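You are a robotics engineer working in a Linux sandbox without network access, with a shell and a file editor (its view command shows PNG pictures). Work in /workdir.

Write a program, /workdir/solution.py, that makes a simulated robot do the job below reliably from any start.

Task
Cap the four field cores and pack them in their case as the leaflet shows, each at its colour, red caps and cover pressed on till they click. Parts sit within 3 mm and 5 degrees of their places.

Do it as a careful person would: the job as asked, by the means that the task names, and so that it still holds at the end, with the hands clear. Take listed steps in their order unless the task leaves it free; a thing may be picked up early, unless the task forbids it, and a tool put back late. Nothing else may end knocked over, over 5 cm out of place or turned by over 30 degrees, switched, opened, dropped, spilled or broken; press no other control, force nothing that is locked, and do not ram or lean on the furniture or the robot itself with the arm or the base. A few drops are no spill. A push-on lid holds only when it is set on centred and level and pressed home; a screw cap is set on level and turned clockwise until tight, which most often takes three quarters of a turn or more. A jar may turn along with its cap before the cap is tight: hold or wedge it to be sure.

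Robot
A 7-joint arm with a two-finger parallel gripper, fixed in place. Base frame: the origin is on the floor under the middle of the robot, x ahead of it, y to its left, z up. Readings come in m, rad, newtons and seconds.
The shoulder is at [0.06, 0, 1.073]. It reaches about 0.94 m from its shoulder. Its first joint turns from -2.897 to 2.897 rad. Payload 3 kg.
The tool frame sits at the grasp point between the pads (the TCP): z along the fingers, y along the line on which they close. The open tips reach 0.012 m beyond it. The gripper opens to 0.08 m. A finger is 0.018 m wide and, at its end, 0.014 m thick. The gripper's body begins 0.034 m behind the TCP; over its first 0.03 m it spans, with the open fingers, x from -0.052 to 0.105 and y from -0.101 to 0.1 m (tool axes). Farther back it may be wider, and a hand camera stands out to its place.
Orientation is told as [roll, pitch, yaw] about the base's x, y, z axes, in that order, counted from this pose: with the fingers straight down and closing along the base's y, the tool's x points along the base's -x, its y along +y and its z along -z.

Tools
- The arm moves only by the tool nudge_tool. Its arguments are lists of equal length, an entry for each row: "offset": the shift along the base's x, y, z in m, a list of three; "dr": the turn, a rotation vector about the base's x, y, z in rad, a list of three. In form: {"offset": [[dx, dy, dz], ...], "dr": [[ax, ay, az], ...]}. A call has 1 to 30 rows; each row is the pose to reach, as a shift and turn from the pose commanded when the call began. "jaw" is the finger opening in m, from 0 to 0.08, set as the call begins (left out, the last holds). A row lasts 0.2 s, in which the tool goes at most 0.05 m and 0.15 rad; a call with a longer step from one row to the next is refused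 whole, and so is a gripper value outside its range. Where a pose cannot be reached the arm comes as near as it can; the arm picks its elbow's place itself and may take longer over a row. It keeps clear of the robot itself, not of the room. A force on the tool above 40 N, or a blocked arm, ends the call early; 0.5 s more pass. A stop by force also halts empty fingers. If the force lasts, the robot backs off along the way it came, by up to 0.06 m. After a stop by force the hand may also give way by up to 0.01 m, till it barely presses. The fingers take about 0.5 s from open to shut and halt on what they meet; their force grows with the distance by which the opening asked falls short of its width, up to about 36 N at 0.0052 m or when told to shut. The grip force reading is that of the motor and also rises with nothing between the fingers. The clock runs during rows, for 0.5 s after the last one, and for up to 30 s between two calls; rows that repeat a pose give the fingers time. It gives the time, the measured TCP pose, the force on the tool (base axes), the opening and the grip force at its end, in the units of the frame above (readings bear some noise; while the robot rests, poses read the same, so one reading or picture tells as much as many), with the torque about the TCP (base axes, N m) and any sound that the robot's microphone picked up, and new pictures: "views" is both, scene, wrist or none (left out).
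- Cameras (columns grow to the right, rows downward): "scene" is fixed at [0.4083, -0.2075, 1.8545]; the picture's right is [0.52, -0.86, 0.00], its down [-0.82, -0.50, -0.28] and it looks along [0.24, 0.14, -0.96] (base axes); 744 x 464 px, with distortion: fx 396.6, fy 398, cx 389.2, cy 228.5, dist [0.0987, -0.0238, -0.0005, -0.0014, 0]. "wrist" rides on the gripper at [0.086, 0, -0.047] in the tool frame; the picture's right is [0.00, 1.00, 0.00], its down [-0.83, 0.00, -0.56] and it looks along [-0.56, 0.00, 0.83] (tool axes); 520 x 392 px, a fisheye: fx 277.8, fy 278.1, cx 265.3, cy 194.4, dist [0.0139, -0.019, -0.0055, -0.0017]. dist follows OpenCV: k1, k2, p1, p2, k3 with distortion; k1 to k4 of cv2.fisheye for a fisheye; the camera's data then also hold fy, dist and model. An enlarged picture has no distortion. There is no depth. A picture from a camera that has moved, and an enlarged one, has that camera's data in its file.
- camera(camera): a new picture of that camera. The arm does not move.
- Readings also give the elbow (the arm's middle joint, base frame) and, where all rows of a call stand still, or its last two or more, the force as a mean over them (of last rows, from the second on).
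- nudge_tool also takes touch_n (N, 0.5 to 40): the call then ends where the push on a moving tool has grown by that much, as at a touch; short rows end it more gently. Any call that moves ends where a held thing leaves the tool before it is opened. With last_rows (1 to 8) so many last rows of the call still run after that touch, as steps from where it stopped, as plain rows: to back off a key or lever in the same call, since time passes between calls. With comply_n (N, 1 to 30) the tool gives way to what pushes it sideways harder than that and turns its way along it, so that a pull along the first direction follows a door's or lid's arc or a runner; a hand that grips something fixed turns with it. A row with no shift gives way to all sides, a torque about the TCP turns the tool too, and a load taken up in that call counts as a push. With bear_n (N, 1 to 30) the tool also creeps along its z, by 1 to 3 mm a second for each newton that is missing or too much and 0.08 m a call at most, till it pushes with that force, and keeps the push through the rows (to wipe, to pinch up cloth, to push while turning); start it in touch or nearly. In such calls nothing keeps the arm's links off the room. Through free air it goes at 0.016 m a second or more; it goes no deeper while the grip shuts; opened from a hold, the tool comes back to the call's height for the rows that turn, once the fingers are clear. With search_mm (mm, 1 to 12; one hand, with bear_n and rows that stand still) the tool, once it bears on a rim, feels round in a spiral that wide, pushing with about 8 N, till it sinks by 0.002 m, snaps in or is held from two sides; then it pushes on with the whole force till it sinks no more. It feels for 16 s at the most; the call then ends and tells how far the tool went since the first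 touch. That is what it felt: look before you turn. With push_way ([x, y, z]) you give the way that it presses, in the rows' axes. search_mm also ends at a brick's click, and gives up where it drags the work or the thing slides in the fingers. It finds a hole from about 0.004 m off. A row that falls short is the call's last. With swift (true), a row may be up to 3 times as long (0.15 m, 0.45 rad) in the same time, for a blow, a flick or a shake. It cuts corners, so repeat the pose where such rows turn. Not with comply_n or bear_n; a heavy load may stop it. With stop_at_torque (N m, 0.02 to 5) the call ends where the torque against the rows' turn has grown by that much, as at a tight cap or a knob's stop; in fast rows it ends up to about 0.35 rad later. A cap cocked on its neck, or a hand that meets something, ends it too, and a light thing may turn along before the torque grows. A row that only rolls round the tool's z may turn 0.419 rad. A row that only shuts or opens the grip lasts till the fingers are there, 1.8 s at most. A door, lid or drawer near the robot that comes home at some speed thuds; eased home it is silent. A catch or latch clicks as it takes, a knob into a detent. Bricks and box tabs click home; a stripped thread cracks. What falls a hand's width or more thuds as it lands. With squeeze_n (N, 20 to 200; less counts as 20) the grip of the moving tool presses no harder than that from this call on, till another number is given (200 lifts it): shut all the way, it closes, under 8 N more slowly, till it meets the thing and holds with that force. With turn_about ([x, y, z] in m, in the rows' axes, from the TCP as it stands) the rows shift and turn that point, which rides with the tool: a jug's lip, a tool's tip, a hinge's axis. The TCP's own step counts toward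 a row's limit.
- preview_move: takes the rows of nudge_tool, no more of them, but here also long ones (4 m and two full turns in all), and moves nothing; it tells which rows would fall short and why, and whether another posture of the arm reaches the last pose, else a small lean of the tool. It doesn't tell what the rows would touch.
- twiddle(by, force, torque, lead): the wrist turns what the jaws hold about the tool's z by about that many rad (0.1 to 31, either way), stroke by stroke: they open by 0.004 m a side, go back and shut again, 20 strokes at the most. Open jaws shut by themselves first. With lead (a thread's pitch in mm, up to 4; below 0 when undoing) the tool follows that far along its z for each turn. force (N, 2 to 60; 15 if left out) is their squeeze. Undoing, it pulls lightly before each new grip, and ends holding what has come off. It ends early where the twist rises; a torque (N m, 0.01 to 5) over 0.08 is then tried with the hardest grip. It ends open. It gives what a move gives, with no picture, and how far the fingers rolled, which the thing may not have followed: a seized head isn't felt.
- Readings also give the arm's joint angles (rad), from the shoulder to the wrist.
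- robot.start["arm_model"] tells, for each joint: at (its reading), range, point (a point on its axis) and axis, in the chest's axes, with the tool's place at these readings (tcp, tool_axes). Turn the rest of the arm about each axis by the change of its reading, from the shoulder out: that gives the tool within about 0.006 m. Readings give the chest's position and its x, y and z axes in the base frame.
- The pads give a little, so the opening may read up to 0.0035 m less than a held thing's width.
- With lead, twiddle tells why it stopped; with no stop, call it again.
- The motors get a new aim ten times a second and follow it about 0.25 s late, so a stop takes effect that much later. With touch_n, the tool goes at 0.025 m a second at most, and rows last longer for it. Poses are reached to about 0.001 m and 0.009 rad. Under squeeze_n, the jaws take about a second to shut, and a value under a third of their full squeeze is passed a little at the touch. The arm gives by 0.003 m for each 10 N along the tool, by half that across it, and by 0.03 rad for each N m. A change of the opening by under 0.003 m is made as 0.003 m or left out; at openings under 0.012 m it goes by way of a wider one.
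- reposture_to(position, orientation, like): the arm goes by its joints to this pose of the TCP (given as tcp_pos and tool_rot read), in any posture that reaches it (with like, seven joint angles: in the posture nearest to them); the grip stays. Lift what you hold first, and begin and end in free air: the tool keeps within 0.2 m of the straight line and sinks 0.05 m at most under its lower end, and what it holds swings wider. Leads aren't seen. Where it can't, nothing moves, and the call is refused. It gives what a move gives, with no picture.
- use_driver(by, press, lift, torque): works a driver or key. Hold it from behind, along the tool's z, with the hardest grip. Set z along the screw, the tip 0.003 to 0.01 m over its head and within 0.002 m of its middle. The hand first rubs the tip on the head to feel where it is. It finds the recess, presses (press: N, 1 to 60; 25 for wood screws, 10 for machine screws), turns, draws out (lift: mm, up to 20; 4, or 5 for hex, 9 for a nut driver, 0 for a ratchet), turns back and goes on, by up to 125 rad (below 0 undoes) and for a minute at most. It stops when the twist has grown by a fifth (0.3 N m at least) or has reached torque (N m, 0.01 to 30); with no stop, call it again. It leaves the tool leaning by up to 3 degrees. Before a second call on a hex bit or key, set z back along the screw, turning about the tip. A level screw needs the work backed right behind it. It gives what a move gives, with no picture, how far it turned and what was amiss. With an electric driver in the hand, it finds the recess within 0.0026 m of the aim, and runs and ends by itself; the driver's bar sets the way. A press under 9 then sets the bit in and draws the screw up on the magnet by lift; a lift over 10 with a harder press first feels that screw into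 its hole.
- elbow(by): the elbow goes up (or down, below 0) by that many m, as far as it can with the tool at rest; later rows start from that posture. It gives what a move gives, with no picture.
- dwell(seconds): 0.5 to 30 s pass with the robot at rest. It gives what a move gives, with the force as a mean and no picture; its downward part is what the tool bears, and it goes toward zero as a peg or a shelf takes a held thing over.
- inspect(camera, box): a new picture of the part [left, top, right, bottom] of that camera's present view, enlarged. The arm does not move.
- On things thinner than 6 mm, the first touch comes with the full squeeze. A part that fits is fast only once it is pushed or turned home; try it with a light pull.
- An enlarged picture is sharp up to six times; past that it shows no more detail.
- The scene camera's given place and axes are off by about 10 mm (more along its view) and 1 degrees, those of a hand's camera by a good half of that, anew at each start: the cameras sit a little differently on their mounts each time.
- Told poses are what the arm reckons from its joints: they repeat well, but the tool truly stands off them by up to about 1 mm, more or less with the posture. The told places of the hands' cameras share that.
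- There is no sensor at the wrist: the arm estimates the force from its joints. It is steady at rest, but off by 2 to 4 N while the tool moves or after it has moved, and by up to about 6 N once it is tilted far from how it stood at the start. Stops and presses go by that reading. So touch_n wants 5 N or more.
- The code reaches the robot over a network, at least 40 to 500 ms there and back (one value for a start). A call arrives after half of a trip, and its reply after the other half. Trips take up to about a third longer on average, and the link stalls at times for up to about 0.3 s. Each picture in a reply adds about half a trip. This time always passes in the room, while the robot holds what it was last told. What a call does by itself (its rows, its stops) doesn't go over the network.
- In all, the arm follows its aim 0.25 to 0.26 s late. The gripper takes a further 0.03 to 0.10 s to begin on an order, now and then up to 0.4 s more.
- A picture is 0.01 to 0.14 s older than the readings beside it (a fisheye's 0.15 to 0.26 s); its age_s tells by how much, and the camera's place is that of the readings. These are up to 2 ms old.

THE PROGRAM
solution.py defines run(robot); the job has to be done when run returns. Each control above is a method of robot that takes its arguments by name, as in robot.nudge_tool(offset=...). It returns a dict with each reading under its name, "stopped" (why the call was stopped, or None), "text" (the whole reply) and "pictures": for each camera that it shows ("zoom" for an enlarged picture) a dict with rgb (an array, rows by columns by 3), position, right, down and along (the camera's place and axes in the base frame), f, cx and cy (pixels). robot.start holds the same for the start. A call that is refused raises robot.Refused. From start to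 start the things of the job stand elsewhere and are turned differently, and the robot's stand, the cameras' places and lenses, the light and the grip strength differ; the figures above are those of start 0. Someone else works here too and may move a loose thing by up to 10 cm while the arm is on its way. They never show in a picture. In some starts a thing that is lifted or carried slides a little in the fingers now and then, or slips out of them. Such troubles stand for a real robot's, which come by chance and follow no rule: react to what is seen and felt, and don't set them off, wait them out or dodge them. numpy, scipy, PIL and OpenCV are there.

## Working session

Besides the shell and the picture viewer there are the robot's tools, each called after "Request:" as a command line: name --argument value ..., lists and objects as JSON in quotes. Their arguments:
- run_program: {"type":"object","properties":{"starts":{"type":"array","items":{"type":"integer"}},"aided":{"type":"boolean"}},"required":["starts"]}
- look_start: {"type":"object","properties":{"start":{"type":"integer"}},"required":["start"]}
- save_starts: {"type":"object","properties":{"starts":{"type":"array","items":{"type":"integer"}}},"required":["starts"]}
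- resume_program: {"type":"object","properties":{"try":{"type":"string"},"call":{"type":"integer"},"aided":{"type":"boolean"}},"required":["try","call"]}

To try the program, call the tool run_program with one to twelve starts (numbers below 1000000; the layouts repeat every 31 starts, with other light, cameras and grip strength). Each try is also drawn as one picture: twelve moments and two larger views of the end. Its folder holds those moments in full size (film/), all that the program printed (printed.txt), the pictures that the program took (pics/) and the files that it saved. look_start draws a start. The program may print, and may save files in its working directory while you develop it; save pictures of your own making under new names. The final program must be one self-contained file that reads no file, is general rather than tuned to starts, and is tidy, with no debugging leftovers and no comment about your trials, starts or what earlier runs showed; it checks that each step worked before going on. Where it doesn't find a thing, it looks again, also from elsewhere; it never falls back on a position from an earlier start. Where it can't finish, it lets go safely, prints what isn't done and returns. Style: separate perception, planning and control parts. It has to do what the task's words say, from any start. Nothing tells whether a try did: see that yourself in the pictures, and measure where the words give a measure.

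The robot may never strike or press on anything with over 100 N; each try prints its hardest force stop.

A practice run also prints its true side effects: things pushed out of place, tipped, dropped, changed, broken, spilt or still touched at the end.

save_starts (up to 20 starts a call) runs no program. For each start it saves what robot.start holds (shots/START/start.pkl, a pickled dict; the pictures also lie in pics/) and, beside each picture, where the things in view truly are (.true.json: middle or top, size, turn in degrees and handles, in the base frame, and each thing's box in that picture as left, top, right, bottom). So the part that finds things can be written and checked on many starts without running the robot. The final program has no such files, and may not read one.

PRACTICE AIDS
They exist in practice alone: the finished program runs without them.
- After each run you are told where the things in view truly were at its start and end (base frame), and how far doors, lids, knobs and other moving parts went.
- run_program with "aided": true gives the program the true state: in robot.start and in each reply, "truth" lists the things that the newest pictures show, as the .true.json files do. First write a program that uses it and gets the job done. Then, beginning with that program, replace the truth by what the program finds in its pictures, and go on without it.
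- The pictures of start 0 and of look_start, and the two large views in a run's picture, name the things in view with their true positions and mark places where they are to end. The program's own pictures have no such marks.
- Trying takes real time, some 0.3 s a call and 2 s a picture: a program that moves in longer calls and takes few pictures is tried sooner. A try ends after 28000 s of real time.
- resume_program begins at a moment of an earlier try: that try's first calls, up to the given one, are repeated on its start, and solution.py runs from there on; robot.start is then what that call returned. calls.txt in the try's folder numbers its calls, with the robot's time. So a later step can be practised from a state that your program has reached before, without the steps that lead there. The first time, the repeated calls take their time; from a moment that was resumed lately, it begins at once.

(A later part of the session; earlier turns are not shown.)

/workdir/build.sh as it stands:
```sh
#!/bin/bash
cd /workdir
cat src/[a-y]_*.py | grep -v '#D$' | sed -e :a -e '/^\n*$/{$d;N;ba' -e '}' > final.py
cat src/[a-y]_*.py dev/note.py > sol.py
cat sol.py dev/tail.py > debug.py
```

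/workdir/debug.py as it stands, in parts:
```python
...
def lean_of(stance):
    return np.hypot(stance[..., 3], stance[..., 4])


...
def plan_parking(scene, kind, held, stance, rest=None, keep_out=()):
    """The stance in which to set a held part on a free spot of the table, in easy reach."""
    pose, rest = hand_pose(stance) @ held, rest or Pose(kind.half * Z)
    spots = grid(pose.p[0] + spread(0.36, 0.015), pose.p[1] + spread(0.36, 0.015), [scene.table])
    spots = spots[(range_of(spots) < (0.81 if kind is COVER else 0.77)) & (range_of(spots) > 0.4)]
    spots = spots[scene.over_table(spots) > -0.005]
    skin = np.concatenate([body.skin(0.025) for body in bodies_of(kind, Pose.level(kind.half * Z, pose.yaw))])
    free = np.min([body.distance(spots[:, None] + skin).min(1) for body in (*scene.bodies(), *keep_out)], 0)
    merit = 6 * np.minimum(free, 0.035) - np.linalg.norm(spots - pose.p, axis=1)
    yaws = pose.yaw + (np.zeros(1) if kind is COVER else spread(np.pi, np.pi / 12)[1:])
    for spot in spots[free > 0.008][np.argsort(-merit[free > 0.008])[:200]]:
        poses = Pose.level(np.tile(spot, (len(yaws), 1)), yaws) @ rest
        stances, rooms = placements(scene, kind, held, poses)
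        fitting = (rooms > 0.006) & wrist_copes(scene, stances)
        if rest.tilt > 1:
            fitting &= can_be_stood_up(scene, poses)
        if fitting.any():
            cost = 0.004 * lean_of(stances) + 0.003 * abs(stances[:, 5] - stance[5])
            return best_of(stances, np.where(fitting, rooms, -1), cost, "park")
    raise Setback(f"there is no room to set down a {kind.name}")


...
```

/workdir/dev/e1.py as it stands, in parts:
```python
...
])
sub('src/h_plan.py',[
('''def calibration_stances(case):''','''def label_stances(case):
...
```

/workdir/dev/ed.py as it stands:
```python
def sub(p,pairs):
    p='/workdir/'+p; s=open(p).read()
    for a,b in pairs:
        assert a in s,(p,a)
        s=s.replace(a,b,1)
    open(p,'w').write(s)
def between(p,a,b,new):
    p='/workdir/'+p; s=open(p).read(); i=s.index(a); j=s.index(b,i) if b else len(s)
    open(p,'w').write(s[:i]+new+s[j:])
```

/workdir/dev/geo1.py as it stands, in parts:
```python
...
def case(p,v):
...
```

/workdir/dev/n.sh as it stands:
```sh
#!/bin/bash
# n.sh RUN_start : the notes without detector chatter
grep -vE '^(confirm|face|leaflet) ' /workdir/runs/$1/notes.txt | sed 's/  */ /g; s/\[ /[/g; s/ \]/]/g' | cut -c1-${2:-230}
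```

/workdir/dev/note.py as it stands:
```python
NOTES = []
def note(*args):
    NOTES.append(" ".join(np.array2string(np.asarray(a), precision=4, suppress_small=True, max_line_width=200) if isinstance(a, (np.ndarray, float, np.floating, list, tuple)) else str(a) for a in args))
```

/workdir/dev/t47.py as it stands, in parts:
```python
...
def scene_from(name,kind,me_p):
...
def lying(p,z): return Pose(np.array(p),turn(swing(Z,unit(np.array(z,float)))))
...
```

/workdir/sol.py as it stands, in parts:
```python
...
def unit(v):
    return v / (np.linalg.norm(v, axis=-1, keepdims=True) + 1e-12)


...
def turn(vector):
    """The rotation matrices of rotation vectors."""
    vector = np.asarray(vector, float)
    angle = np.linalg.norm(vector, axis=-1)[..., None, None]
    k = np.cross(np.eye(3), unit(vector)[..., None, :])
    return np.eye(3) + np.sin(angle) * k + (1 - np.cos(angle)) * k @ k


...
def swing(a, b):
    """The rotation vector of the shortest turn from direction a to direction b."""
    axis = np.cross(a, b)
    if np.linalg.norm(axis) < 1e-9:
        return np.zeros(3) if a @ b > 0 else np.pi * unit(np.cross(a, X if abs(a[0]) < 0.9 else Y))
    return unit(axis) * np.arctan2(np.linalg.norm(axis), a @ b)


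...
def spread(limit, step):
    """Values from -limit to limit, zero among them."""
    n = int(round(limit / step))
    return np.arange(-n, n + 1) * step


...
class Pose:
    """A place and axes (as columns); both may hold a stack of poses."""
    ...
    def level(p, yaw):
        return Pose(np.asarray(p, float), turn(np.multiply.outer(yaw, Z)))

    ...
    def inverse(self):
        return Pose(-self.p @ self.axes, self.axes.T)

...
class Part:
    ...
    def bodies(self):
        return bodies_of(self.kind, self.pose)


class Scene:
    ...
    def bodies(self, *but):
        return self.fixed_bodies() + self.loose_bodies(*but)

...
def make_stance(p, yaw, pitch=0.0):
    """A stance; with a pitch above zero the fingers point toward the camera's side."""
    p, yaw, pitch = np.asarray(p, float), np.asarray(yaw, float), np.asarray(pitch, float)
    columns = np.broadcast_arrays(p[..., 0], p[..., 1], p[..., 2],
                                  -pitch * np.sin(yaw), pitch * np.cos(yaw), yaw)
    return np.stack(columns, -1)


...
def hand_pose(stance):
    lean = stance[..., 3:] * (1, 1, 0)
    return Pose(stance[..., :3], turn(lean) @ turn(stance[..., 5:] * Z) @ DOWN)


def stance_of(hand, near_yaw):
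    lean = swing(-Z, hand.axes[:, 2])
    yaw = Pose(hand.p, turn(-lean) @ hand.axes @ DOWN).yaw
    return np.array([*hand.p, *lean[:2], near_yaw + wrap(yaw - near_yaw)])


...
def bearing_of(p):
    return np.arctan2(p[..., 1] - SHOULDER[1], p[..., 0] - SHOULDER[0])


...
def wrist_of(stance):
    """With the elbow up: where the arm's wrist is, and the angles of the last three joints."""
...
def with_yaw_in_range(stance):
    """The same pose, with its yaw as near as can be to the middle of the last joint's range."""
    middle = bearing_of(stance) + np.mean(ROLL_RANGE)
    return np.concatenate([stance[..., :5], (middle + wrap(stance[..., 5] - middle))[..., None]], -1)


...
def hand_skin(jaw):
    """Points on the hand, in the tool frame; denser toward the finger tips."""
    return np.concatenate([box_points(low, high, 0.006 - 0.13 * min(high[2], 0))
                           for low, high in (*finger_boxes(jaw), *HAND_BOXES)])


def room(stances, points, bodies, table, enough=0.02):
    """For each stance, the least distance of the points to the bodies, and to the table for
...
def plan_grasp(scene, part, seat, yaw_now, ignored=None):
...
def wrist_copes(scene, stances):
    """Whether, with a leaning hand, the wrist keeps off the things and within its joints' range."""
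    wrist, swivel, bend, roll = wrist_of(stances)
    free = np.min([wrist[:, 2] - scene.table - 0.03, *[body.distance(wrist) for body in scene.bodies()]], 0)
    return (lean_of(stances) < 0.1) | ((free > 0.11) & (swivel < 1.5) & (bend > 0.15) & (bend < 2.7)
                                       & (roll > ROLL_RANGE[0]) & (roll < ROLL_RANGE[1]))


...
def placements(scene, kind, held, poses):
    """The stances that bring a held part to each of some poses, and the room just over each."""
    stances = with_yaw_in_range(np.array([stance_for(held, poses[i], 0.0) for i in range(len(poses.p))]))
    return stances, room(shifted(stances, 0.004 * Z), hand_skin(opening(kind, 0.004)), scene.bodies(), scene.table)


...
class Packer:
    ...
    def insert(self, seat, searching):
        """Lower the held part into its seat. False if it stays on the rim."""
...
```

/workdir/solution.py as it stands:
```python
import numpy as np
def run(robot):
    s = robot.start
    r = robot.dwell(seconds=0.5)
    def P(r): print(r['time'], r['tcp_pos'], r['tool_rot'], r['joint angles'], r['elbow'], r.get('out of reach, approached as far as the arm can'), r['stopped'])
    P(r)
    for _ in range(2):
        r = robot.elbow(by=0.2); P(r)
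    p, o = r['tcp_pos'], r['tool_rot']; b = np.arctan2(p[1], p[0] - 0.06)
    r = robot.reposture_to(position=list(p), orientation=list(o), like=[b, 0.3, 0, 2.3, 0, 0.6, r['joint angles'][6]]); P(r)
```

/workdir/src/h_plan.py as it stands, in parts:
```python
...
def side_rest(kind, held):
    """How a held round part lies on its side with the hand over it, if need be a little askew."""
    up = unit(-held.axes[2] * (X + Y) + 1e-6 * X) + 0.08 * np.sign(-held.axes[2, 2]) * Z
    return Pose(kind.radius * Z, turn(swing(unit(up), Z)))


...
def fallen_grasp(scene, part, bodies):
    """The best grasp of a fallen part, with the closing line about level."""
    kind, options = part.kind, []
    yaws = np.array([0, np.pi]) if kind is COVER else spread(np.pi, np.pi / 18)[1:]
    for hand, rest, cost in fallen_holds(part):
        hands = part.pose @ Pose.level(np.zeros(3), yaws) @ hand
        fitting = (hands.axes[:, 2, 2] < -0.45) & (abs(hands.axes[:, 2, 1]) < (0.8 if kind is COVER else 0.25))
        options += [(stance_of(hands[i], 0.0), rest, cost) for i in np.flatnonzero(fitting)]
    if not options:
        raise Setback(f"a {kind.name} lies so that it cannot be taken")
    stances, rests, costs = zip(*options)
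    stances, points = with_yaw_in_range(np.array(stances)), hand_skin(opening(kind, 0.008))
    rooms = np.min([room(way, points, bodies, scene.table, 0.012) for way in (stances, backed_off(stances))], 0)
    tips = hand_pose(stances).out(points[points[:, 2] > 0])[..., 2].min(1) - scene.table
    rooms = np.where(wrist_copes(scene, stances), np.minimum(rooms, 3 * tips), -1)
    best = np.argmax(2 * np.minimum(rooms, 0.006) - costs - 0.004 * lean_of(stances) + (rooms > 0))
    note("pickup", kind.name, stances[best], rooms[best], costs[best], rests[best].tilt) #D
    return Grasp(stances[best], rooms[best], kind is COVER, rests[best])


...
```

```bash
cd /workdir/dev; cat > t48.py <<'E'
from t47 import *
kind=CORE; f=lying([0.4528,0.2817,0.7665],[-.69,-.72,0]); sc=scene_from('019_start66',kind,f.p)
g=plan_grasp(sc,Part(kind,f,fallen=True),None,0); held=hand_pose(g.stance).inverse()@f
yaws=spread(np.pi,np.pi/12)[1:]
for spot in ([0.45,0.28,0.74],sc.case.out([-0.3,0,-0.024]),sc.case.out([0.27,-0.02,-0.024])):
    poses=Pose.level(np.tile(spot,(len(yaws),1)),yaws)@g.rest
    st,rooms=placements(sc,kind,held,poses)
    y=np.arctan2(-poses.axes[:,1,2],-poses.axes[:,0,2]); s2=with_yaw_in_range(make_stance(poses.p+0.01*Z,y,-0.6)); w=wrist_of(s2)
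    print(np.column_stack([rooms,wrist_copes(sc,st),s2[:,5]-bearing_of(s2),wrist_copes(sc,s2),w[0][:,2],*w[1:],room(s2,hand_skin(JAW_OPEN),sc.bodies(),-np.inf)]).round(3)[::2])
E
python3 t48.py
```

```text
[[-0.023  0.     2.781  1.     0.996  0.188  1.125  2.971 -0.014]
 [-0.023  0.     3.304  1.     0.997  0.084  1.148  3.219 -0.021]
 [-1.     0.     3.828  0.     0.995  0.366  1.056  3.455 -1.   ]
 [-0.023  1.    -1.932  0.     0.991  0.699  0.88  -2.647 -1.   ]
 [-0.023  1.    -1.408  0.     0.989  1.137  0.671 -2.547  0.009]
 [-0.023  1.    -0.884  0.     0.989  1.706  0.469 -2.543  0.02 ]
 [-0.023  1.    -0.361  0.     0.993  2.429  0.281 -2.722  0.02 ]
 [-0.023  1.     0.163  0.     0.996  2.793  0.227  2.914  0.02 ]
 [-0.023  0.     0.686  0.     0.99   1.953  0.396  2.576  0.02 ]
 [-0.023  0.     1.21   1.     0.988  1.338  0.593  2.534  0.02 ]
 [-0.023  0.     1.734  1.     0.99   0.849  0.802  2.598  0.009]
 [-0.023  0.     2.257  1.     0.993  0.483  0.996  2.752 -0.001]]
[[-0.023  0.     2.199  1.     0.987  0.439  1.357  2.511  0.02 ]
 [-0.023  0.     2.723  1.     0.995  0.199  1.656  2.827  0.02 ]
 [-0.023  0.     3.246  1.     0.997  0.051  1.785  3.225 -1.   ]
 [-1.     0.     3.77   0.     0.992  0.294  1.544  3.593 -1.   ]
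 [-1.     1.    -1.99   0.     0.984  0.539  1.223 -2.406 -1.   ]
 [-1.     1.    -1.466  0.     0.976  0.826  0.875 -2.188  0.018]
 [-1.     1.    -0.942  0.     0.969  1.186  0.531 -2.022 -0.022]
 [-0.023  1.    -0.419  1.     0.985  1.088  0.234 -1.388  0.02 ]
 [-0.023  1.     0.105  1.     0.997  0.298  0.192  0.375  0.002]
 [-0.023  1.     0.628  1.     0.97   1.381  0.332  1.887  0.014]
 [-0.023  0.     1.152  1.     0.972  1.033  0.667  2.084  0.013]
 [-0.023  0.     1.676  1.     0.979  0.704  1.015  2.268  0.019]]
[[-0.023  0.     3.084  1.     0.997  0.028  1.71   3.098  0.011]
 [-1.     0.     3.607  0.     0.994  0.22   1.59   3.479 -1.   ]
 [-1.     0.    -2.152  0.     0.987  0.464  1.306 -2.497 -1.   ]
 [-1.     1.    -1.629  0.     0.979  0.737  0.972 -2.263 -0.003]
 [-1.     1.    -1.105  0.     0.972  1.082  0.63  -2.088 -0.011]
 [-0.023  1.    -0.581  1.     0.973  1.405  0.302 -1.863 -0.003]
 [-0.023  1.    -0.058  1.     0.997  0.192  0.167 -0.236  0.012]
 [-0.023  1.     0.466  1.     0.981  1.259  0.243  1.601  0.009]
 [-0.023  0.     0.989  1.     0.971  1.169  0.557  2.056  0.009]
 [-0.023  0.     1.513  1.     0.977  0.806  0.896  2.219  0.009]
 [-0.023  0.     2.037  1.     0.985  0.52   1.235  2.44   0.009]
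 [-0.023  0.     2.56   1.     0.993  0.273  1.535  2.729  0.017]]
```

```bash
cd /workdir && python3 - <<'E'
import sys; sys.path.insert(0,'dev')
from ed import *
sub('src/h_plan.py',[("""        options += [(stance_of(hands[i], 0.0), rest, cost) for i in np.flatnonzero(fitting)]
""","""        options += [(stance_of(hands[i], 0.0), rest @ Pose.level(np.zeros(3), -yaws[i]), cost)
                    for i in np.flatnonzero(fitting)]
"""),
('''    """How a held round part lies on its side with the hand over it, if need be a little askew."""
    up = unit(-held.axes[2] * (X + Y) + 1e-6 * X) + 0.08 * np.sign(-held.axes[2, 2]) * Z
    return Pose(kind.radius * Z, turn(swing(unit(up), Z)))
''','''    """How a held round part lies on its side with the hand over it."""
    return Pose(kind.radius * Z, turn(swing(unit(-held.axes[2] * (X + Y) + 1e-6 * X), Z)))
''')])
E
./build.sh; cd dev; python3 t47.py
```

```text
019_start67
   pickup core [ 0.3825  0.2916  0.7665 -0.0617 -0.0617  0.7854] -0.0149 0.0146 1.5708 2.7s
   blocker core 4.9s
   pickup core [ 0.3825  0.2916  0.7665 -0.0617 -0.0617  0.7854] 0.012 0.0146 1.5708
   best park [0.3825 0.2916 0.7665 0.     0.     2.3562] 0.0185 [0.   0.19 1.62] 7.1s
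   pickup core [0.3909 0.2832 0.7657 0.3702 0.3702 2.3562] 0.0064 -0.004 0. 2.9s
   best park [ 0.3832  0.2912  0.7768 -0.5236 -0.9069  2.618 ] 0.013 [1.44 1.06 0.26] 3.0s
019_start69
   pickup core [ 0.3272  0.5949  0.7688 -0.7209 -0.6379  2.4016] 0.0063 -0.0056 0. 1.7s
   best park [ 0.3389  0.586   0.7789 -0.3054  0.529   3.6652] 0.0137 [0.29 1.49 2.73] 1.8s
019_start66
   pickup core [ 0.4528  0.2817  0.7665 -0.0457 -0.0476  0.8067] 0.012 0.0146 1.5708 3.7s
   best park [0.5728 0.1917 0.7665 0.     0.     1.8539] 0.02 [0.   0.39 1.5 ] 4.4s
   pickup core [0.5761 0.1803 0.7657 0.5028 0.1462 1.8539] 0.0064 -0.004 0. 3.5s
   best park [ 0.5871  0.1765  0.7768 -0.2925  1.0055  0.2831] 0.0148 [ 0.03  2.03 -0.03] 3.6s
019_start63
   pickup core [0.297  0.2748 0.7761 0.2089 0.573  2.7926] 0.007 0.0187 1.5708 7.8s
   best park [ 0.2499  0.547   0.7729  0.     -0.9599  3.1416] 0.0064 [1.38 0.97 0.55] 14.4s
   pickup core [0.2728 0.547  0.7657 0.     0.5236 3.1416] 0.0062 -0.004 0. 3.4s
   best park [ 0.2615  0.5465  0.7768 -0.7405 -0.7405  2.3562] 0.0148 [0.75 1.54 0.53] 3.5s
019_start68
   pickup red cap [0.6293 0.2885 0.7546 0.2618 0.4525 2.6181] -0.0047 0.0208 1.5708 9.8s
   blocker None 37.6s
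```

```bash
cd /workdir && python3 - <<'E'
import sys; sys.path.insert(0,'dev')
from ed import *
sub('src/h_plan.py',[("cost = 0.004 * lean_of(stances) + 0.003 * abs(stances[:, 5] - stance[5])","cost = 0.01 * wrist_of(stances)[1] * lean_of(stances) + 0.003 * abs(stances[:, 5] - stance[5])")])
E
./build.sh; cat debug.py dev/tail_drop.py > solution.py; python3 -c "import solution"
```

```text
(no output)
```

Request:
run_program --starts '[62,63,64,66,67,69]' --aided true

```text
start 62: the program ran to its end; ended at 1149 s after 424 calls; force stops 0; side effects: none; picture: runs/024_start62/film.png
truly, at the start (base frame, m): foot cap middle [0.636, 0.27, 0.748], turned 54.0 degrees; field core middle [0.493, 0.338, 0.765], turned 28.0 degrees; foot cap middle [0.591, 0.377, 0.748], turned 29.0 degrees; field core middle [0.535, -0.21, 0.765], turned -133.0 degrees; foot cap middle [0.791, 0.239, 0.748], turned -110.0 degrees; field core middle [0.498, -0.364, 0.765], turned -119.0 degrees; foot cap middle [0.876, 0.332, 0.748], turned -29.0 degrees; field core middle [0.536, 0.227, 0.765], turned 66.0 degrees; top cap middle [0.633, -0.245, 0.746], turned 30.0 degrees; top cap middle [0.647, -0.424, 0.746], turned -52.0 degrees; top cap middle [0.813, -0.242, 0.746], turned -81.0 degrees; top cap middle [0.79, -0.386, 0.746], turned 70.0 degrees; case cover middle [0.779, 0.001, 0.786], turned -91.0 degrees; core case middle [0.649, -0.02, 0.752], turned -90.0 degrees
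truly, at the end (base frame, m): foot cap middle [0.655, -0.134, 0.764], turned -29.0 degrees; field core middle [0.655, 0.094, 0.784], turned -91.0 degrees; foot cap middle [0.655, -0.059, 0.764], turned 49.0 degrees; field core middle [0.656, 0.018, 0.784], turned -91.0 degrees; foot cap middle [0.655, 0.018, 0.764], turned 47.0 degrees; field core middle [0.655, -0.059, 0.784], turned -91.0 degrees; foot cap middle [0.656, 0.094, 0.764], turned -132.0 degrees; field core middle [0.655, -0.134, 0.784], turned -90.0 degrees; top cap middle [0.672, -0.247, 0.746], turned -23.0 degrees; top cap middle [0.647, -0.424, 0.746], turned -52.0 degrees; top cap middle [0.813, -0.242, 0.746], turned -81.0 degrees; top cap middle [0.79, -0.386, 0.746], turned 70.0 degrees; case cover middle [0.779, 0.001, 0.786], turned -91.0 degrees; core case middle [0.649, -0.02, 0.752], turned -90.0 degrees
Trying again: a core slipped out of the fingers.
   core [38  0 76] -> ([39, -1, 21], 0) held
   core  -> ([41, -136, 2], 0) 
Trying again: a core slipped out of the fingers.
   core [-38   0  73] -> ([-38, 0, 21], 0) held
   core  -> ([-38, -134, 2], 0) 
Trying again: a core slipped out of the fingers.
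   core [-114    0   79] -> ([-114, 1, 21], 0) held
   core  -> ([-234, 2, 2], 0) 
Trying again: a red cap slipped out of the fingers.
   red cap [148  -7  82] -> ([228, 18, -17], 180) 
Trying again: there is no room to pick up a red cap.
   red cap  -> ([228, 18, -17], 180) 
Trying again: there is no room to pick up a red cap.
   red cap  -> ([228, 18, -17], 180) 
Trying again: there is no room to pick up a red cap.
   red cap  -> ([228, 18, -17], 180) 
Trying again: there is no room to pick up a red cap.
   red cap  -> ([228, 18, -17], 180) 
Trying again: there is no room to pick up a red cap.
Stopped: a red cap is astray. Not done: red cap 4, red cap 3, red cap 2, red cap 1, last label check, case check, cover.

start 63: the program ran to its end; ended at 2728 s after 872 calls; force stops 1, the hardest at 40 N; side effects: none; picture: runs/024_start63/film.png
truly, at the start (base frame, m): foot cap middle [0.212, 0.436, 0.748], turned -151.0 degrees; field core middle [0.093, 0.512, 0.765], turned -28.0 degrees; foot cap middle [0.158, 0.588, 0.748], turned 38.0 degrees; field core middle [0.408, 0.179, 0.765], turned -111.0 degrees; foot cap middle [0.327, 0.582, 0.748], turned -128.0 degrees; field core middle [0.509, 0.098, 0.765], turned -172.0 degrees; foot cap middle [0.276, 0.702, 0.748], turned 104.0 degrees; field core middle [0.255, 0.341, 0.765], turned -95.0 degrees; top cap middle [0.577, 0.167, 0.746], turned 53.0 degrees; top cap middle [0.791, 0.081, 0.746], turned -77.0 degrees; top cap middle [0.647, 0.217, 0.746], turned 41.0 degrees; top cap middle [0.65, 0.098, 0.746], turned 121.0 degrees; case cover middle [0.55, 0.423, 0.786], turned -43.0 degrees; core case middle [0.438, 0.339, 0.752], turned -45.0 degrees
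truly, at the end (base frame, m): foot cap middle [0.523, 0.263, 0.764], turned -81.0 degrees; field core middle [0.093, 0.512, 0.765], turned -28.0 degrees; foot cap middle [0.468, 0.315, 0.764], turned -90.0 degrees; field core middle [0.34, 0.23, 0.765], turned -19.0 degrees; foot cap middle [0.415, 0.37, 0.764], turned 20.0 degrees; field core middle [0.468, 0.315, 0.784], turned -46.0 degrees; foot cap middle [0.361, 0.423, 0.764], turned 82.0 degrees; field core middle [0.523, 0.263, 0.784], turned -45.0 degrees; top cap middle [0.577, 0.167, 0.746], turned 53.0 degrees; top cap middle [0.791, 0.081, 0.746], turned -77.0 degrees; top cap middle [0.647, 0.217, 0.746], turned 41.0 degrees; top cap middle [0.65, 0.098, 0.746], turned 121.0 degrees; case cover middle [0.55, 0.423, 0.786], turned -43.0 degrees
Trying again: a foot cap slipped out of the fingers.
   foot cap [ 53 -77  60] -> ([56, -86, -6], 20) held
   foot cap  -> ([13, -107, -15], 0) 
Trying again: a foot cap slipped out of the fingers.
   foot cap [ 32 -24  61] -> ([34, -21, 9], 0) held
   foot cap  -> ([12, -106, -15], 0) 
Trying again: a foot cap slipped out of the fingers.
   foot cap [-140   13   71] -> ([-140, 14, 9], 0) held
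   foot cap  -> ([-235, 4, -15], 0) 
Trying again: a foot cap slipped out of the fingers.
   foot cap [-159   -2   61] -> ([-190, -3, -6], 19) held
   foot cap  -> ([-231, -5, -15], 0) 
Trying again: a core slipped out of the fingers.
   core [-30 -28  79] -> ([8, -151, 2], 180) 
Trying again: no fitting core is to be seen.
   core  -> ([8, -151, 2], 180) 
Trying again: no fitting core is to be seen.
   core  -> ([8, -151, 2], 180) 
Trying again: no fitting core is to be seen.
   core  -> ([8, -151, 2], 180) 
Trying again: no fitting core is to be seen.
   core  -> ([8, -151, 2], 180) 
Trying again: no fitting core is to be seen.
Stopped: a core is astray. Not done: core 2, core 1, label check, red cap 4, red cap 3, red cap 2, red cap 1, last label check, case check, cover.

start 64: the program ran to its end; ended at 1253 s after 562 calls; force stops 0; side effects: none; picture: runs/024_start64/film.png
truly, at the start (base frame, m): foot cap middle [0.305, 0.44, 0.748], turned 2.0 degrees; field core middle [0.189, 0.431, 0.765], turned -144.0 degrees; foot cap middle [0.262, 0.673, 0.748], turned -168.0 degrees; field core middle [0.466, 0.124, 0.765], turned -175.0 degrees; foot cap middle [0.443, 0.538, 0.748], turned 131.0 degrees; field core middle [0.597, 0.032, 0.765], turned 172.0 degrees; foot cap middle [0.36, 0.609, 0.748], turned -27.0 degrees; field core middle [0.269, 0.331, 0.765], turned -20.0 degrees; top cap middle [0.691, 0.09, 0.746], turned 115.0 degrees; top cap middle [0.74, -0.03, 0.746], turned -64.0 degrees; top cap middle [0.756, 0.203, 0.746], turned 15.0 degrees; top cap middle [0.843, 0.148, 0.746], turned 153.0 degrees; case cover middle [0.608, 0.368, 0.786], turned -45.0 degrees; core case middle [0.508, 0.268, 0.752], turned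 -45.0 degrees; leaflet middle [0.691, 0.515, 0.873], turned -46.0 degrees
truly, at the end (base frame, m): field core middle [0.434, 0.353, 0.784], turned -46.0 degrees; foot cap middle [0.433, 0.353, 0.764], turned -168.0 degrees; field core middle [0.486, 0.299, 0.784], turned -44.0 degrees; foot cap middle [0.539, 0.247, 0.764], turned -69.0 degrees; field core middle [0.54, 0.246, 0.784], turned -46.0 degrees; foot cap middle [0.486, 0.299, 0.764], turned -35.0 degrees; top cap middle [0.594, 0.192, 0.806], turned -118.0 degrees; top cap middle [0.54, 0.246, 0.806], turned -63.0 degrees; top cap middle [0.486, 0.299, 0.806], turned 146.0 degrees; top cap middle [0.434, 0.353, 0.806], turned 152.0 degrees; case cover middle [0.513, 0.272, 0.803], turned -45.0 degrees; core case middle [0.509, 0.268, 0.752], turned -45.0 degrees; leaflet middle [0.691, 0.515, 0.873], turned -46.0 degrees
Trying again: a foot cap slipped out of the fingers.
   foot cap [ 86 -28  61] -> ([87, -28, 8], 0) held
   foot cap  -> ([-8, -124, -16], 0) 
Trying again: a foot cap slipped out of the fingers.
   foot cap [ 30 -18  60] -> ([31, -17, 8], 0) held
   foot cap  -> ([-12, -123, -16], 0) 
Trying again: a core slipped out of the fingers.
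   core [-21 -71  79] -> ([-34, -143, 3], 90) held
   core  -> ([50, -143, 3], 90) held
   core  -> ([50, -144, 1], 0) 
Trying again: a red cap slipped out of the fingers.
   red cap [-40 -77  82] -> ([-39, -80, -7], 21) held
   red cap  -> ([14, -133, -18], 0) 
The case is packed.

start 66: the program ran to its end; ended at 1348 s after 504 calls; force stops 0; side effects: none; picture: runs/024_start66/film.png
truly, at the start (base frame, m): foot cap middle [0.338, 0.417, 0.748], turned -54.0 degrees; field core middle [0.177, 0.594, 0.765], turned -36.0 degrees; foot cap middle [0.242, 0.649, 0.748], turned -32.0 degrees; field core middle [0.614, 0.182, 0.765], turned 70.0 degrees; foot cap middle [0.392, 0.625, 0.748], turned -18.0 degrees; field core middle [0.676, 0.088, 0.765], turned 99.0 degrees; foot cap middle [0.285, 0.751, 0.748], turned 133.0 degrees; field core middle [0.26, 0.496, 0.765], turned -6.0 degrees; top cap middle [0.711, 0.204, 0.746], turned 53.0 degrees; top cap middle [0.778, 0.059, 0.746], turned 20.0 degrees; top cap middle [0.72, 0.313, 0.746], turned -130.0 degrees; top cap middle [0.865, 0.212, 0.746], turned 80.0 degrees; case cover middle [0.621, 0.521, 0.786], turned -43.0 degrees; core case middle [0.508, 0.409, 0.752], turned -45.0 degrees
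truly, at the end (base frame, m): foot cap middle [0.593, 0.333, 0.764], turned -104.0 degrees; field core middle [0.432, 0.495, 0.784], turned -45.0 degrees; foot cap middle [0.54, 0.387, 0.764], turned 20.0 degrees; field core middle [0.486, 0.44, 0.784], turned -45.0 degrees; foot cap middle [0.485, 0.44, 0.764], turned -10.0 degrees; field core middle [0.541, 0.387, 0.784], turned -46.0 degrees; foot cap middle [0.432, 0.495, 0.764], turned 125.0 degrees; field core middle [0.594, 0.333, 0.784], turned -44.0 degrees; top cap middle [0.594, 0.333, 0.806], turned 146.0 degrees; top cap middle [0.541, 0.387, 0.806], turned -167.0 degrees; top cap middle [0.427, 0.36, 0.746], turned 73.0 degrees; top cap middle [0.865, 0.212, 0.746], turned 80.0 degrees; case cover middle [0.621, 0.521, 0.786], turned -43.0 degrees; core case middle [0.509, 0.409, 0.752], turned -45.0 degrees; leaflet middle [0.823, 0.573, 0.873], turned -45.0 degrees
Trying again: a foot cap slipped out of the fingers.
   foot cap  -> ([113, 2, -1], 0) 
Trying again: a core slipped out of the fingers.
   core [101 -61  79] -> ([102, -113, 2], 90) held
   core  -> ([128, -122, 2], 90) held
   core  -> ([87, -122, 0], 0) 
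Trying again: a core has moved.
Trying again: a core slipped out of the fingers.
   core [-35 -15  79] -> ([-35, -13, 33], 0) held
   core  -> ([-23, -132, 0], 0) 
Trying again: a red cap slipped out of the fingers.
   red cap [ 50 -62  82] -> ([218, -99, -19], 0) 
Trying again: a red cap slipped out of the fingers.
   red cap [-35 -14  81] -> ([-23, -98, -19], 180) 
Trying again: there is no room to pick up a red cap.
   red cap  -> ([-23, -98, -19], 180) 
Trying again: there is no room to pick up a red cap.
   red cap  -> ([-23, -98, -19], 180) 
Trying again: there is no room to pick up a red cap.
   red cap  -> ([-23, -98, -19], 180) 
Trying again: there is no room to pick up a red cap.
   red cap  -> ([-23, -98, -19], 180) 
Trying again: there is no room to pick up a red cap.
Stopped: a red cap is astray. Not done: red cap 2, red cap 1, last label check, case check, cover.

start 67: the program ran to its end; ended at 412 s after 156 calls; force stops 0; side effects: none; picture: runs/024_start67/film.png
truly, at the start (base frame, m): foot cap middle [0.203, 0.577, 0.748], turned -65.0 degrees; field core middle [0.033, 0.65, 0.765], turned -26.0 degrees; foot cap middle [0.173, 0.676, 0.748], turned -41.0 degrees; field core middle [0.423, 0.246, 0.765], turned -103.0 degrees; foot cap middle [0.325, 0.781, 0.748], turned 36.0 degrees; field core middle [0.515, 0.156, 0.765], turned -140.0 degrees; foot cap middle [0.078, 0.762, 0.748], turned 149.0 degrees; field core middle [0.172, 0.487, 0.765], turned 46.0 degrees; top cap middle [0.541, 0.269, 0.746], turned 66.0 degrees; top cap middle [0.63, 0.17, 0.746], turned 32.0 degrees; top cap middle [0.63, 0.433, 0.746], turned 36.0 degrees; top cap middle [0.738, 0.332, 0.746], turned 65.0 degrees; case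 cover middle [0.455, 0.605, 0.786], turned -40.0 degrees; core case middle [0.402, 0.445, 0.752], turned -45.0 degrees
truly, at the end (base frame, m): foot cap middle [0.487, 0.368, 0.764], turned -130.0 degrees; field core middle [0.033, 0.65, 0.765], turned -26.0 degrees; foot cap middle [0.434, 0.422, 0.764], turned -41.0 degrees; field core middle [0.423, 0.246, 0.765], turned -103.0 degrees; foot cap middle [0.325, 0.781, 0.748], turned 36.0 degrees; field core middle [0.515, 0.156, 0.765], turned -140.0 degrees; foot cap middle [0.38, 0.476, 0.764], turned 165.0 degrees; field core middle [0.172, 0.487, 0.765], turned 46.0 degrees; top cap middle [0.541, 0.269, 0.746], turned 66.0 degrees; top cap middle [0.63, 0.17, 0.746], turned 32.0 degrees; top cap middle [0.63, 0.433, 0.746], turned 36.0 degrees; top cap middle [0.738, 0.332, 0.746], turned 65.0 degrees; case cover middle [0.449, 0.575, 0.786], turned -38.0 degrees
Trying again: a foot cap slipped out of the fingers.
   foot cap [111 -19  61] -> ([114, -17, 7], 0) held
   foot cap  -> ([59, -134, -17], 0) 
Trying again: a cover is not where it was.
Trying again: a foot cap is not where it was.
Trying again: the hand was stopped on its way.
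Trying again: the hand was stopped on its way.
Trying again: the hand was stopped on its way.
Trying again: the hand was stopped on its way.
Trying again: the hand was stopped on its way.
Trying again: the hand was stopped on its way.
Trying again: the hand was stopped on its way.
Trying again: the hand was stopped on its way.
Trying again: the hand was stopped on its way.
Stopped: the hand was stopped on its way. Not done: foot cap 1, core 4, core 3, core 2, core 1, label check, red cap 4, red cap 3, red cap 2, red cap 1, last label check, case check, cover.

start 69: the program ran to its end; ended at 1514 s after 486 calls; force stops 0; side effects: none; picture: runs/024_start69/film.png
truly, at the start (base frame, m): foot cap middle [0.31, 0.566, 0.748], turned -58.0 degrees; field core middle [0.156, 0.536, 0.765], turned -141.0 degrees; foot cap middle [0.208, 0.649, 0.748], turned 126.0 degrees; field core middle [0.608, 0.156, 0.765], turned 73.0 degrees; foot cap middle [0.493, 0.689, 0.748], turned -53.0 degrees; field core middle [0.684, 0.078, 0.765], turned -150.0 degrees; foot cap middle [0.369, 0.72, 0.748], turned -168.0 degrees; field core middle [0.272, 0.483, 0.765], turned -145.0 degrees; top cap middle [0.682, 0.259, 0.746], turned 52.0 degrees; top cap middle [0.741, 0.149, 0.746], turned 68.0 degrees; top cap middle [0.779, 0.284, 0.746], turned -25.0 degrees; top cap middle [0.84, 0.206, 0.746], turned -24.0 degrees; case cover middle [0.624, 0.521, 0.786], turned -45.0 degrees; core case middle [0.508, 0.409, 0.752], turned -45.0 degrees
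truly, at the end (base frame, m): 
Trying again: a core slipped out of the fingers.
   core [ 47 -22  79] -> ([49, -19, 34], 0) held
   core  -> ([38, -135, 1], 0) 
Trying again: a core slipped out of the fingers.
   core  -> ([153, -110, 1], 0) 
Trying again: no fitting core is to be seen.
   core  -> ([153, -110, 1], 0) 
Trying again: a core slipped out of the fingers.
   core [-162   -5   79] -> ([-222, -1, 3], 90) held
   core  -> ([-233, 10, 1], 0) 
Trying again: a red cap slipped out of the fingers.
   red cap [130  -1  82] -> None 
Trying again: there is no room to pick up a red cap.
   red cap  -> None 
Trying again: there is no room to pick up a red cap.
   red cap  -> None 
Trying again: there is no room to pick up a red cap.
   red cap  -> None 
Trying again: there is no room to pick up a red cap.
   red cap  -> None 
Trying again: there is no room to pick up a red cap.
Stopped: a red cap is astray. Not done: red cap 4, red cap 3, red cap 2, red cap 1, last label check, case check, cover.
```

```bash
cd /workdir/dev && ./n.sh 024_start67 260 | grep -vE '^(case|letter) ' | awk '/foot cap is not where/{f=1} f' | head -24; echo -----; ./n.sh 024_start63 260 | grep -vE '^(case|letter) ' | grep -B14 -A8 -iE 'stopped in row.*(40|limit|blocked)|above' | head -50; ./n.sh 024_start63 200 | awk '/DROP core/{f=1} f' | grep -E '^(fallen|votes|SETBACK|pickup|label|best park)' | head -14; ./n.sh 024_start69 200 | grep -E '^(fallen red|pickup red)' | head -3
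```

```text
SETBACK a foot cap is not where it was
route -1. 1.1052 2
#134 t344 11 {} -> [0.3227 0.7819 1.0663] [-0.003 0.203 -1.924] w 0.0798 F [0. 1. -0.] q [1.18 1.08 0.26 0.45 -0.24 1.42 -3.07] row 8 (row 8: the arm is stretched; short by 0.01 m and 0.0 rad)
SETBACK the hand was stopped on its way
route -1. 1.1052 2
#135 t345 3 {} -> [0.3221 0.7804 1.0713] [-0.002 0.203 -1.924] w 0.0798 F [0. -0. 0.] q [1.18 1.07 0.26 0.46 -0.24 1.42 -3.07] row 1 (row 1: the arm is stretched; short by 0.014 m and 0.0 rad)
SETBACK the hand was stopped on its way
route -1. 1.1052 2
#136 t346 3 {} -> [0.3214 0.7784 1.0791] [-0.002 0.203 -1.924] w 0.0798 F [1. 0. 0.] q [1.18 1.06 0.26 0.46 -0.24 1.44 -3.07] row 1 (row 1: the arm is stretched; short by 0.009 m and 0.0 rad)
SETBACK the hand was stopped on its way
route -1. 1.1052 2
#137 t348 2 {} -> [0.321 0.7765 1.0871] [-0.002 0.205 -1.924] w 0.0798 F [-0. 0. 1.] q [1.18 1.04 0.26 0.46 -0.24 1.44 -3.07] row 1 (row 1: the arm is stretched; short by 0.018 m and 0.0 rad)
SETBACK the hand was stopped on its way
route -1. 1.1052 2
#138 t349 2 {} -> [0.3201 0.7754 1.0903] [-0.002 0.203 -1.924] w 0.0798 F [-0. 0. 1.] q [1.18 1.04 0.26 0.47 -0.24 1.45 -3.07] row 1 (row 1: the arm is stretched; short by 0.015 m and 0.0 rad)
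SETBACK the hand was stopped on its way
route -1. 1.1052 2
#139 t350 2 {} -> [0.32 0.7732 1.0973] [-0.002 0.203 -1.924] w 0.0798 F [0. -0. -1.] q [1.18 1.04 0.26 0.44 -0.23 1.47 -3.07] row 1 (row 1: the arm is stretched; short by 0.008 m and 0.0 rad)
SETBACK the hand was stopped on its way
route -1. 1.1052 2
#140 t352 2 {} -> [0.3189 0.7713 1.1047] [-0.002 0.205 -1.924] w 0.0798 F [2. 0. 0.] q [1.18 1. 0.21 0.49 -0.19 1.45 -3.08] 
#141 t356 15 {} -> [0.268 0.7461 1.1049] [-0.065 0.024 -2.911] w 0.0798 F [1. 0. 1.] q [1.33 0.82 -0.08 0.76 0.07 1.49 -2.09] 
#142 t359 14 {} -> [0.1827 0.6991 1.106] [0.124 0.11 1.766] w 0.0798 F [0. -0. -0.] q [1.53 0.71 -0.28 0.93 0.24 1.68 -0.45] 
#143 t363 14 {} -> [0.1427 0.6772 1.1052] [0. 0.267 0.99] w 0.0798 F [0. -0. 1.] q [1.61 0.67 -0.34 1. 0.3 1.76 0.34] 
-----
#135 t342 10 {'touch_n': 7} -> [0.3749 0.259 0.7577] [0.003 -0.002 1.136] w 0.075 F [-1. -0. 1.] q [0.78 0.38 -0.05 2.64 0.18 0.12 -0.59] 
#136 t344 4 {'jaw': 0.0, 'squeeze_n': 24} -> [0.3748 0.259 0.7578] [0.003 -0.002 1.136] w 0.0582 F [-1. -0. 1.] q [0.78 0.38 -0.05 2.64 0.18 0.12 -0.59] 
took [0.0001 0.0003 0.0109] 0.0582
best seat a foot cap [0.4683 0.3158 0.7738 -0.0006 0.0036 2.3145] 0.0028
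route 0.02 0.8238 2
#137 t345 4 {} -> [0.3744 0.259 0.824] [0. 0.004 1.136] w 0.0582 F [-2. -0. -2.] q [0.85 0.15 -0.15 2.7 0.07 0.3 -0.49] 
#138 t349 14 {} -> [0.4683 0.3157 0.8234] [-0.002 0.004 2.313] w 0.0582 F [-2. -2. -0.] q [0.58 0.36 0.07 2.34 -0.06 0.45 -1.61] 
#139 t350 2 {} -> [0.4685 0.3155 0.8036] [0.001 -0.003 2.312] w 0.0582 F [-1. -1. 1.] q [0.61 0.41 0.04 2.33 -0.03 0.41 -1.64] 
#140 inspect pic 32 
held foot cap [0.0008 0.0008 0.0009] 0.0097 0.975 80
align [0. 0.0002 -0.0006 -0.0021 0.0008 0.0036]
#141 t351 4 {} -> [0.4684 0.3153 0.7857] [0.001 -0.003 2.312] w 0.0582 F [-1. -0. 2.] q [0.61 0.45 0.04 2.32 -0.04 0.37 -1.63] 
#142 t354 8 {'touch_n': 12} -> [0.4686 0.3157 0.7763] [0. -0.003 2.312] w 0.0582 F [-2. 1. 1.] q [0.61 0.48 0.04 2.31 -0.04 0.35 -1.63] 
touch [0.0001 -0. 0.0033 0.0028 -0.0015 -0.0036] [-1.5 0.7 1.4]
#143 t354 4 {'jaw': 0.0668} -> [0.4683 0.3154 0.7767] [-0.002 -0.003 2.316] w 0.0672 F [-0. -2. -0.] q [0.61 0.48 0.04 2.31 -0.04 0.35 -1.63] stopped in row 1: the force on the tool passed its limit at 40 N (the readings are from after the stop); the commanded
#144 t356 4 {} -> [0.4682 0.3159 0.8114] [-0.002 -0.003 2.316] w 0.0672 F [-2. 0. -1.] q [0.6 0.39 0.05 2.33 -0.04 0.42 -1.63] 
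#145 t357 3 {'jaw': 0.08} -> [0.4683 0.3153 0.8416] [-0.002 -0.003 2.316] w 0.08 F [-2. -1. -1.] q [0.59 0.31 0.06 2.34 -0.03 0.49 -1.64] 
#146 inspect pic 33 
seated foot cap [-0.0007 0.0002 0.] 0.9667 120
grasp foot cap [0.3261 0.5817 0.7574 -0. -0. 1.9199] 0.02 False
grasp foot cap [0.3261 0.5817 0.7574 -0. -0. 1.9199] 0.02 True
route 0.02 0.8412 2
#147 t360 12 {} -> [0.3263 0.5819 0.8417] [0.003 0.002 1.918] w 0.08 F [-1. -2. 1.] q [1.08 0.59 0.07 1.86 -0.06 0.7 -0.74] 
SETBACK a core slipped out of the fingers
SETBACK a core is astray
fallen core [0.3627 0.4232 0.783] [-0.11 0.9929 0.0448] 0.2146 792 0.3761
fallen core [0.4145 0.3698 0.7802] [-0.8167 -0.5349 0.2164] 0.3289 754 0.3667
fallen core [0.4142 0.369 0.7792] [-0.0131 -0.9288 0.3704] 0.2688 733 0.4081
fallen core [0.4136 0.3688 0.7812] [-0.8115 -0.4364 0.3885] 0.4065 743 0.3335
fallen core [0.4137 0.3698 0.7804] [-0.0767 -0.9621 0.2615] 0.2672 741 0.394
SETBACK no fitting core is to be seen
SETBACK a core is astray
fallen core [0.3395 0.2303 0.7631] [-0.0124 0.001 0.9999] 0.565 885 0.3996
fallen core [0.4133 0.3665 0.7805] [0.9687 0.0628 0.2401] 0.3047 722 0.3611
fallen core [0.385 0.3623 0.8167] [-0.4194 -0.3429 0.8405] 0.3075 657 0.3659
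fallen core [0.4148 0.3673 0.78] [-0.2827 0.8506 0.4434] 0.4235 680 0.3362
fallen core [0.3397 0.2306 0.7634] [-0.0243 0.0098 0.9997] 0.6316 885 0.396
fallen red cap [0.6447 0.2539 0.7466] [0.0752 -0.0796 0.994] 0.6085 258 0.4915
pickup red cap [0.6397 0.256 0.7553 -0.1499 -0.3953 -0.4582] -0.008 0.0208 1.5708
pickup red cap [0.6397 0.256 0.7553 -0.1499 -0.3953 -0.4582] -0.008 0.0208 1.5708
```

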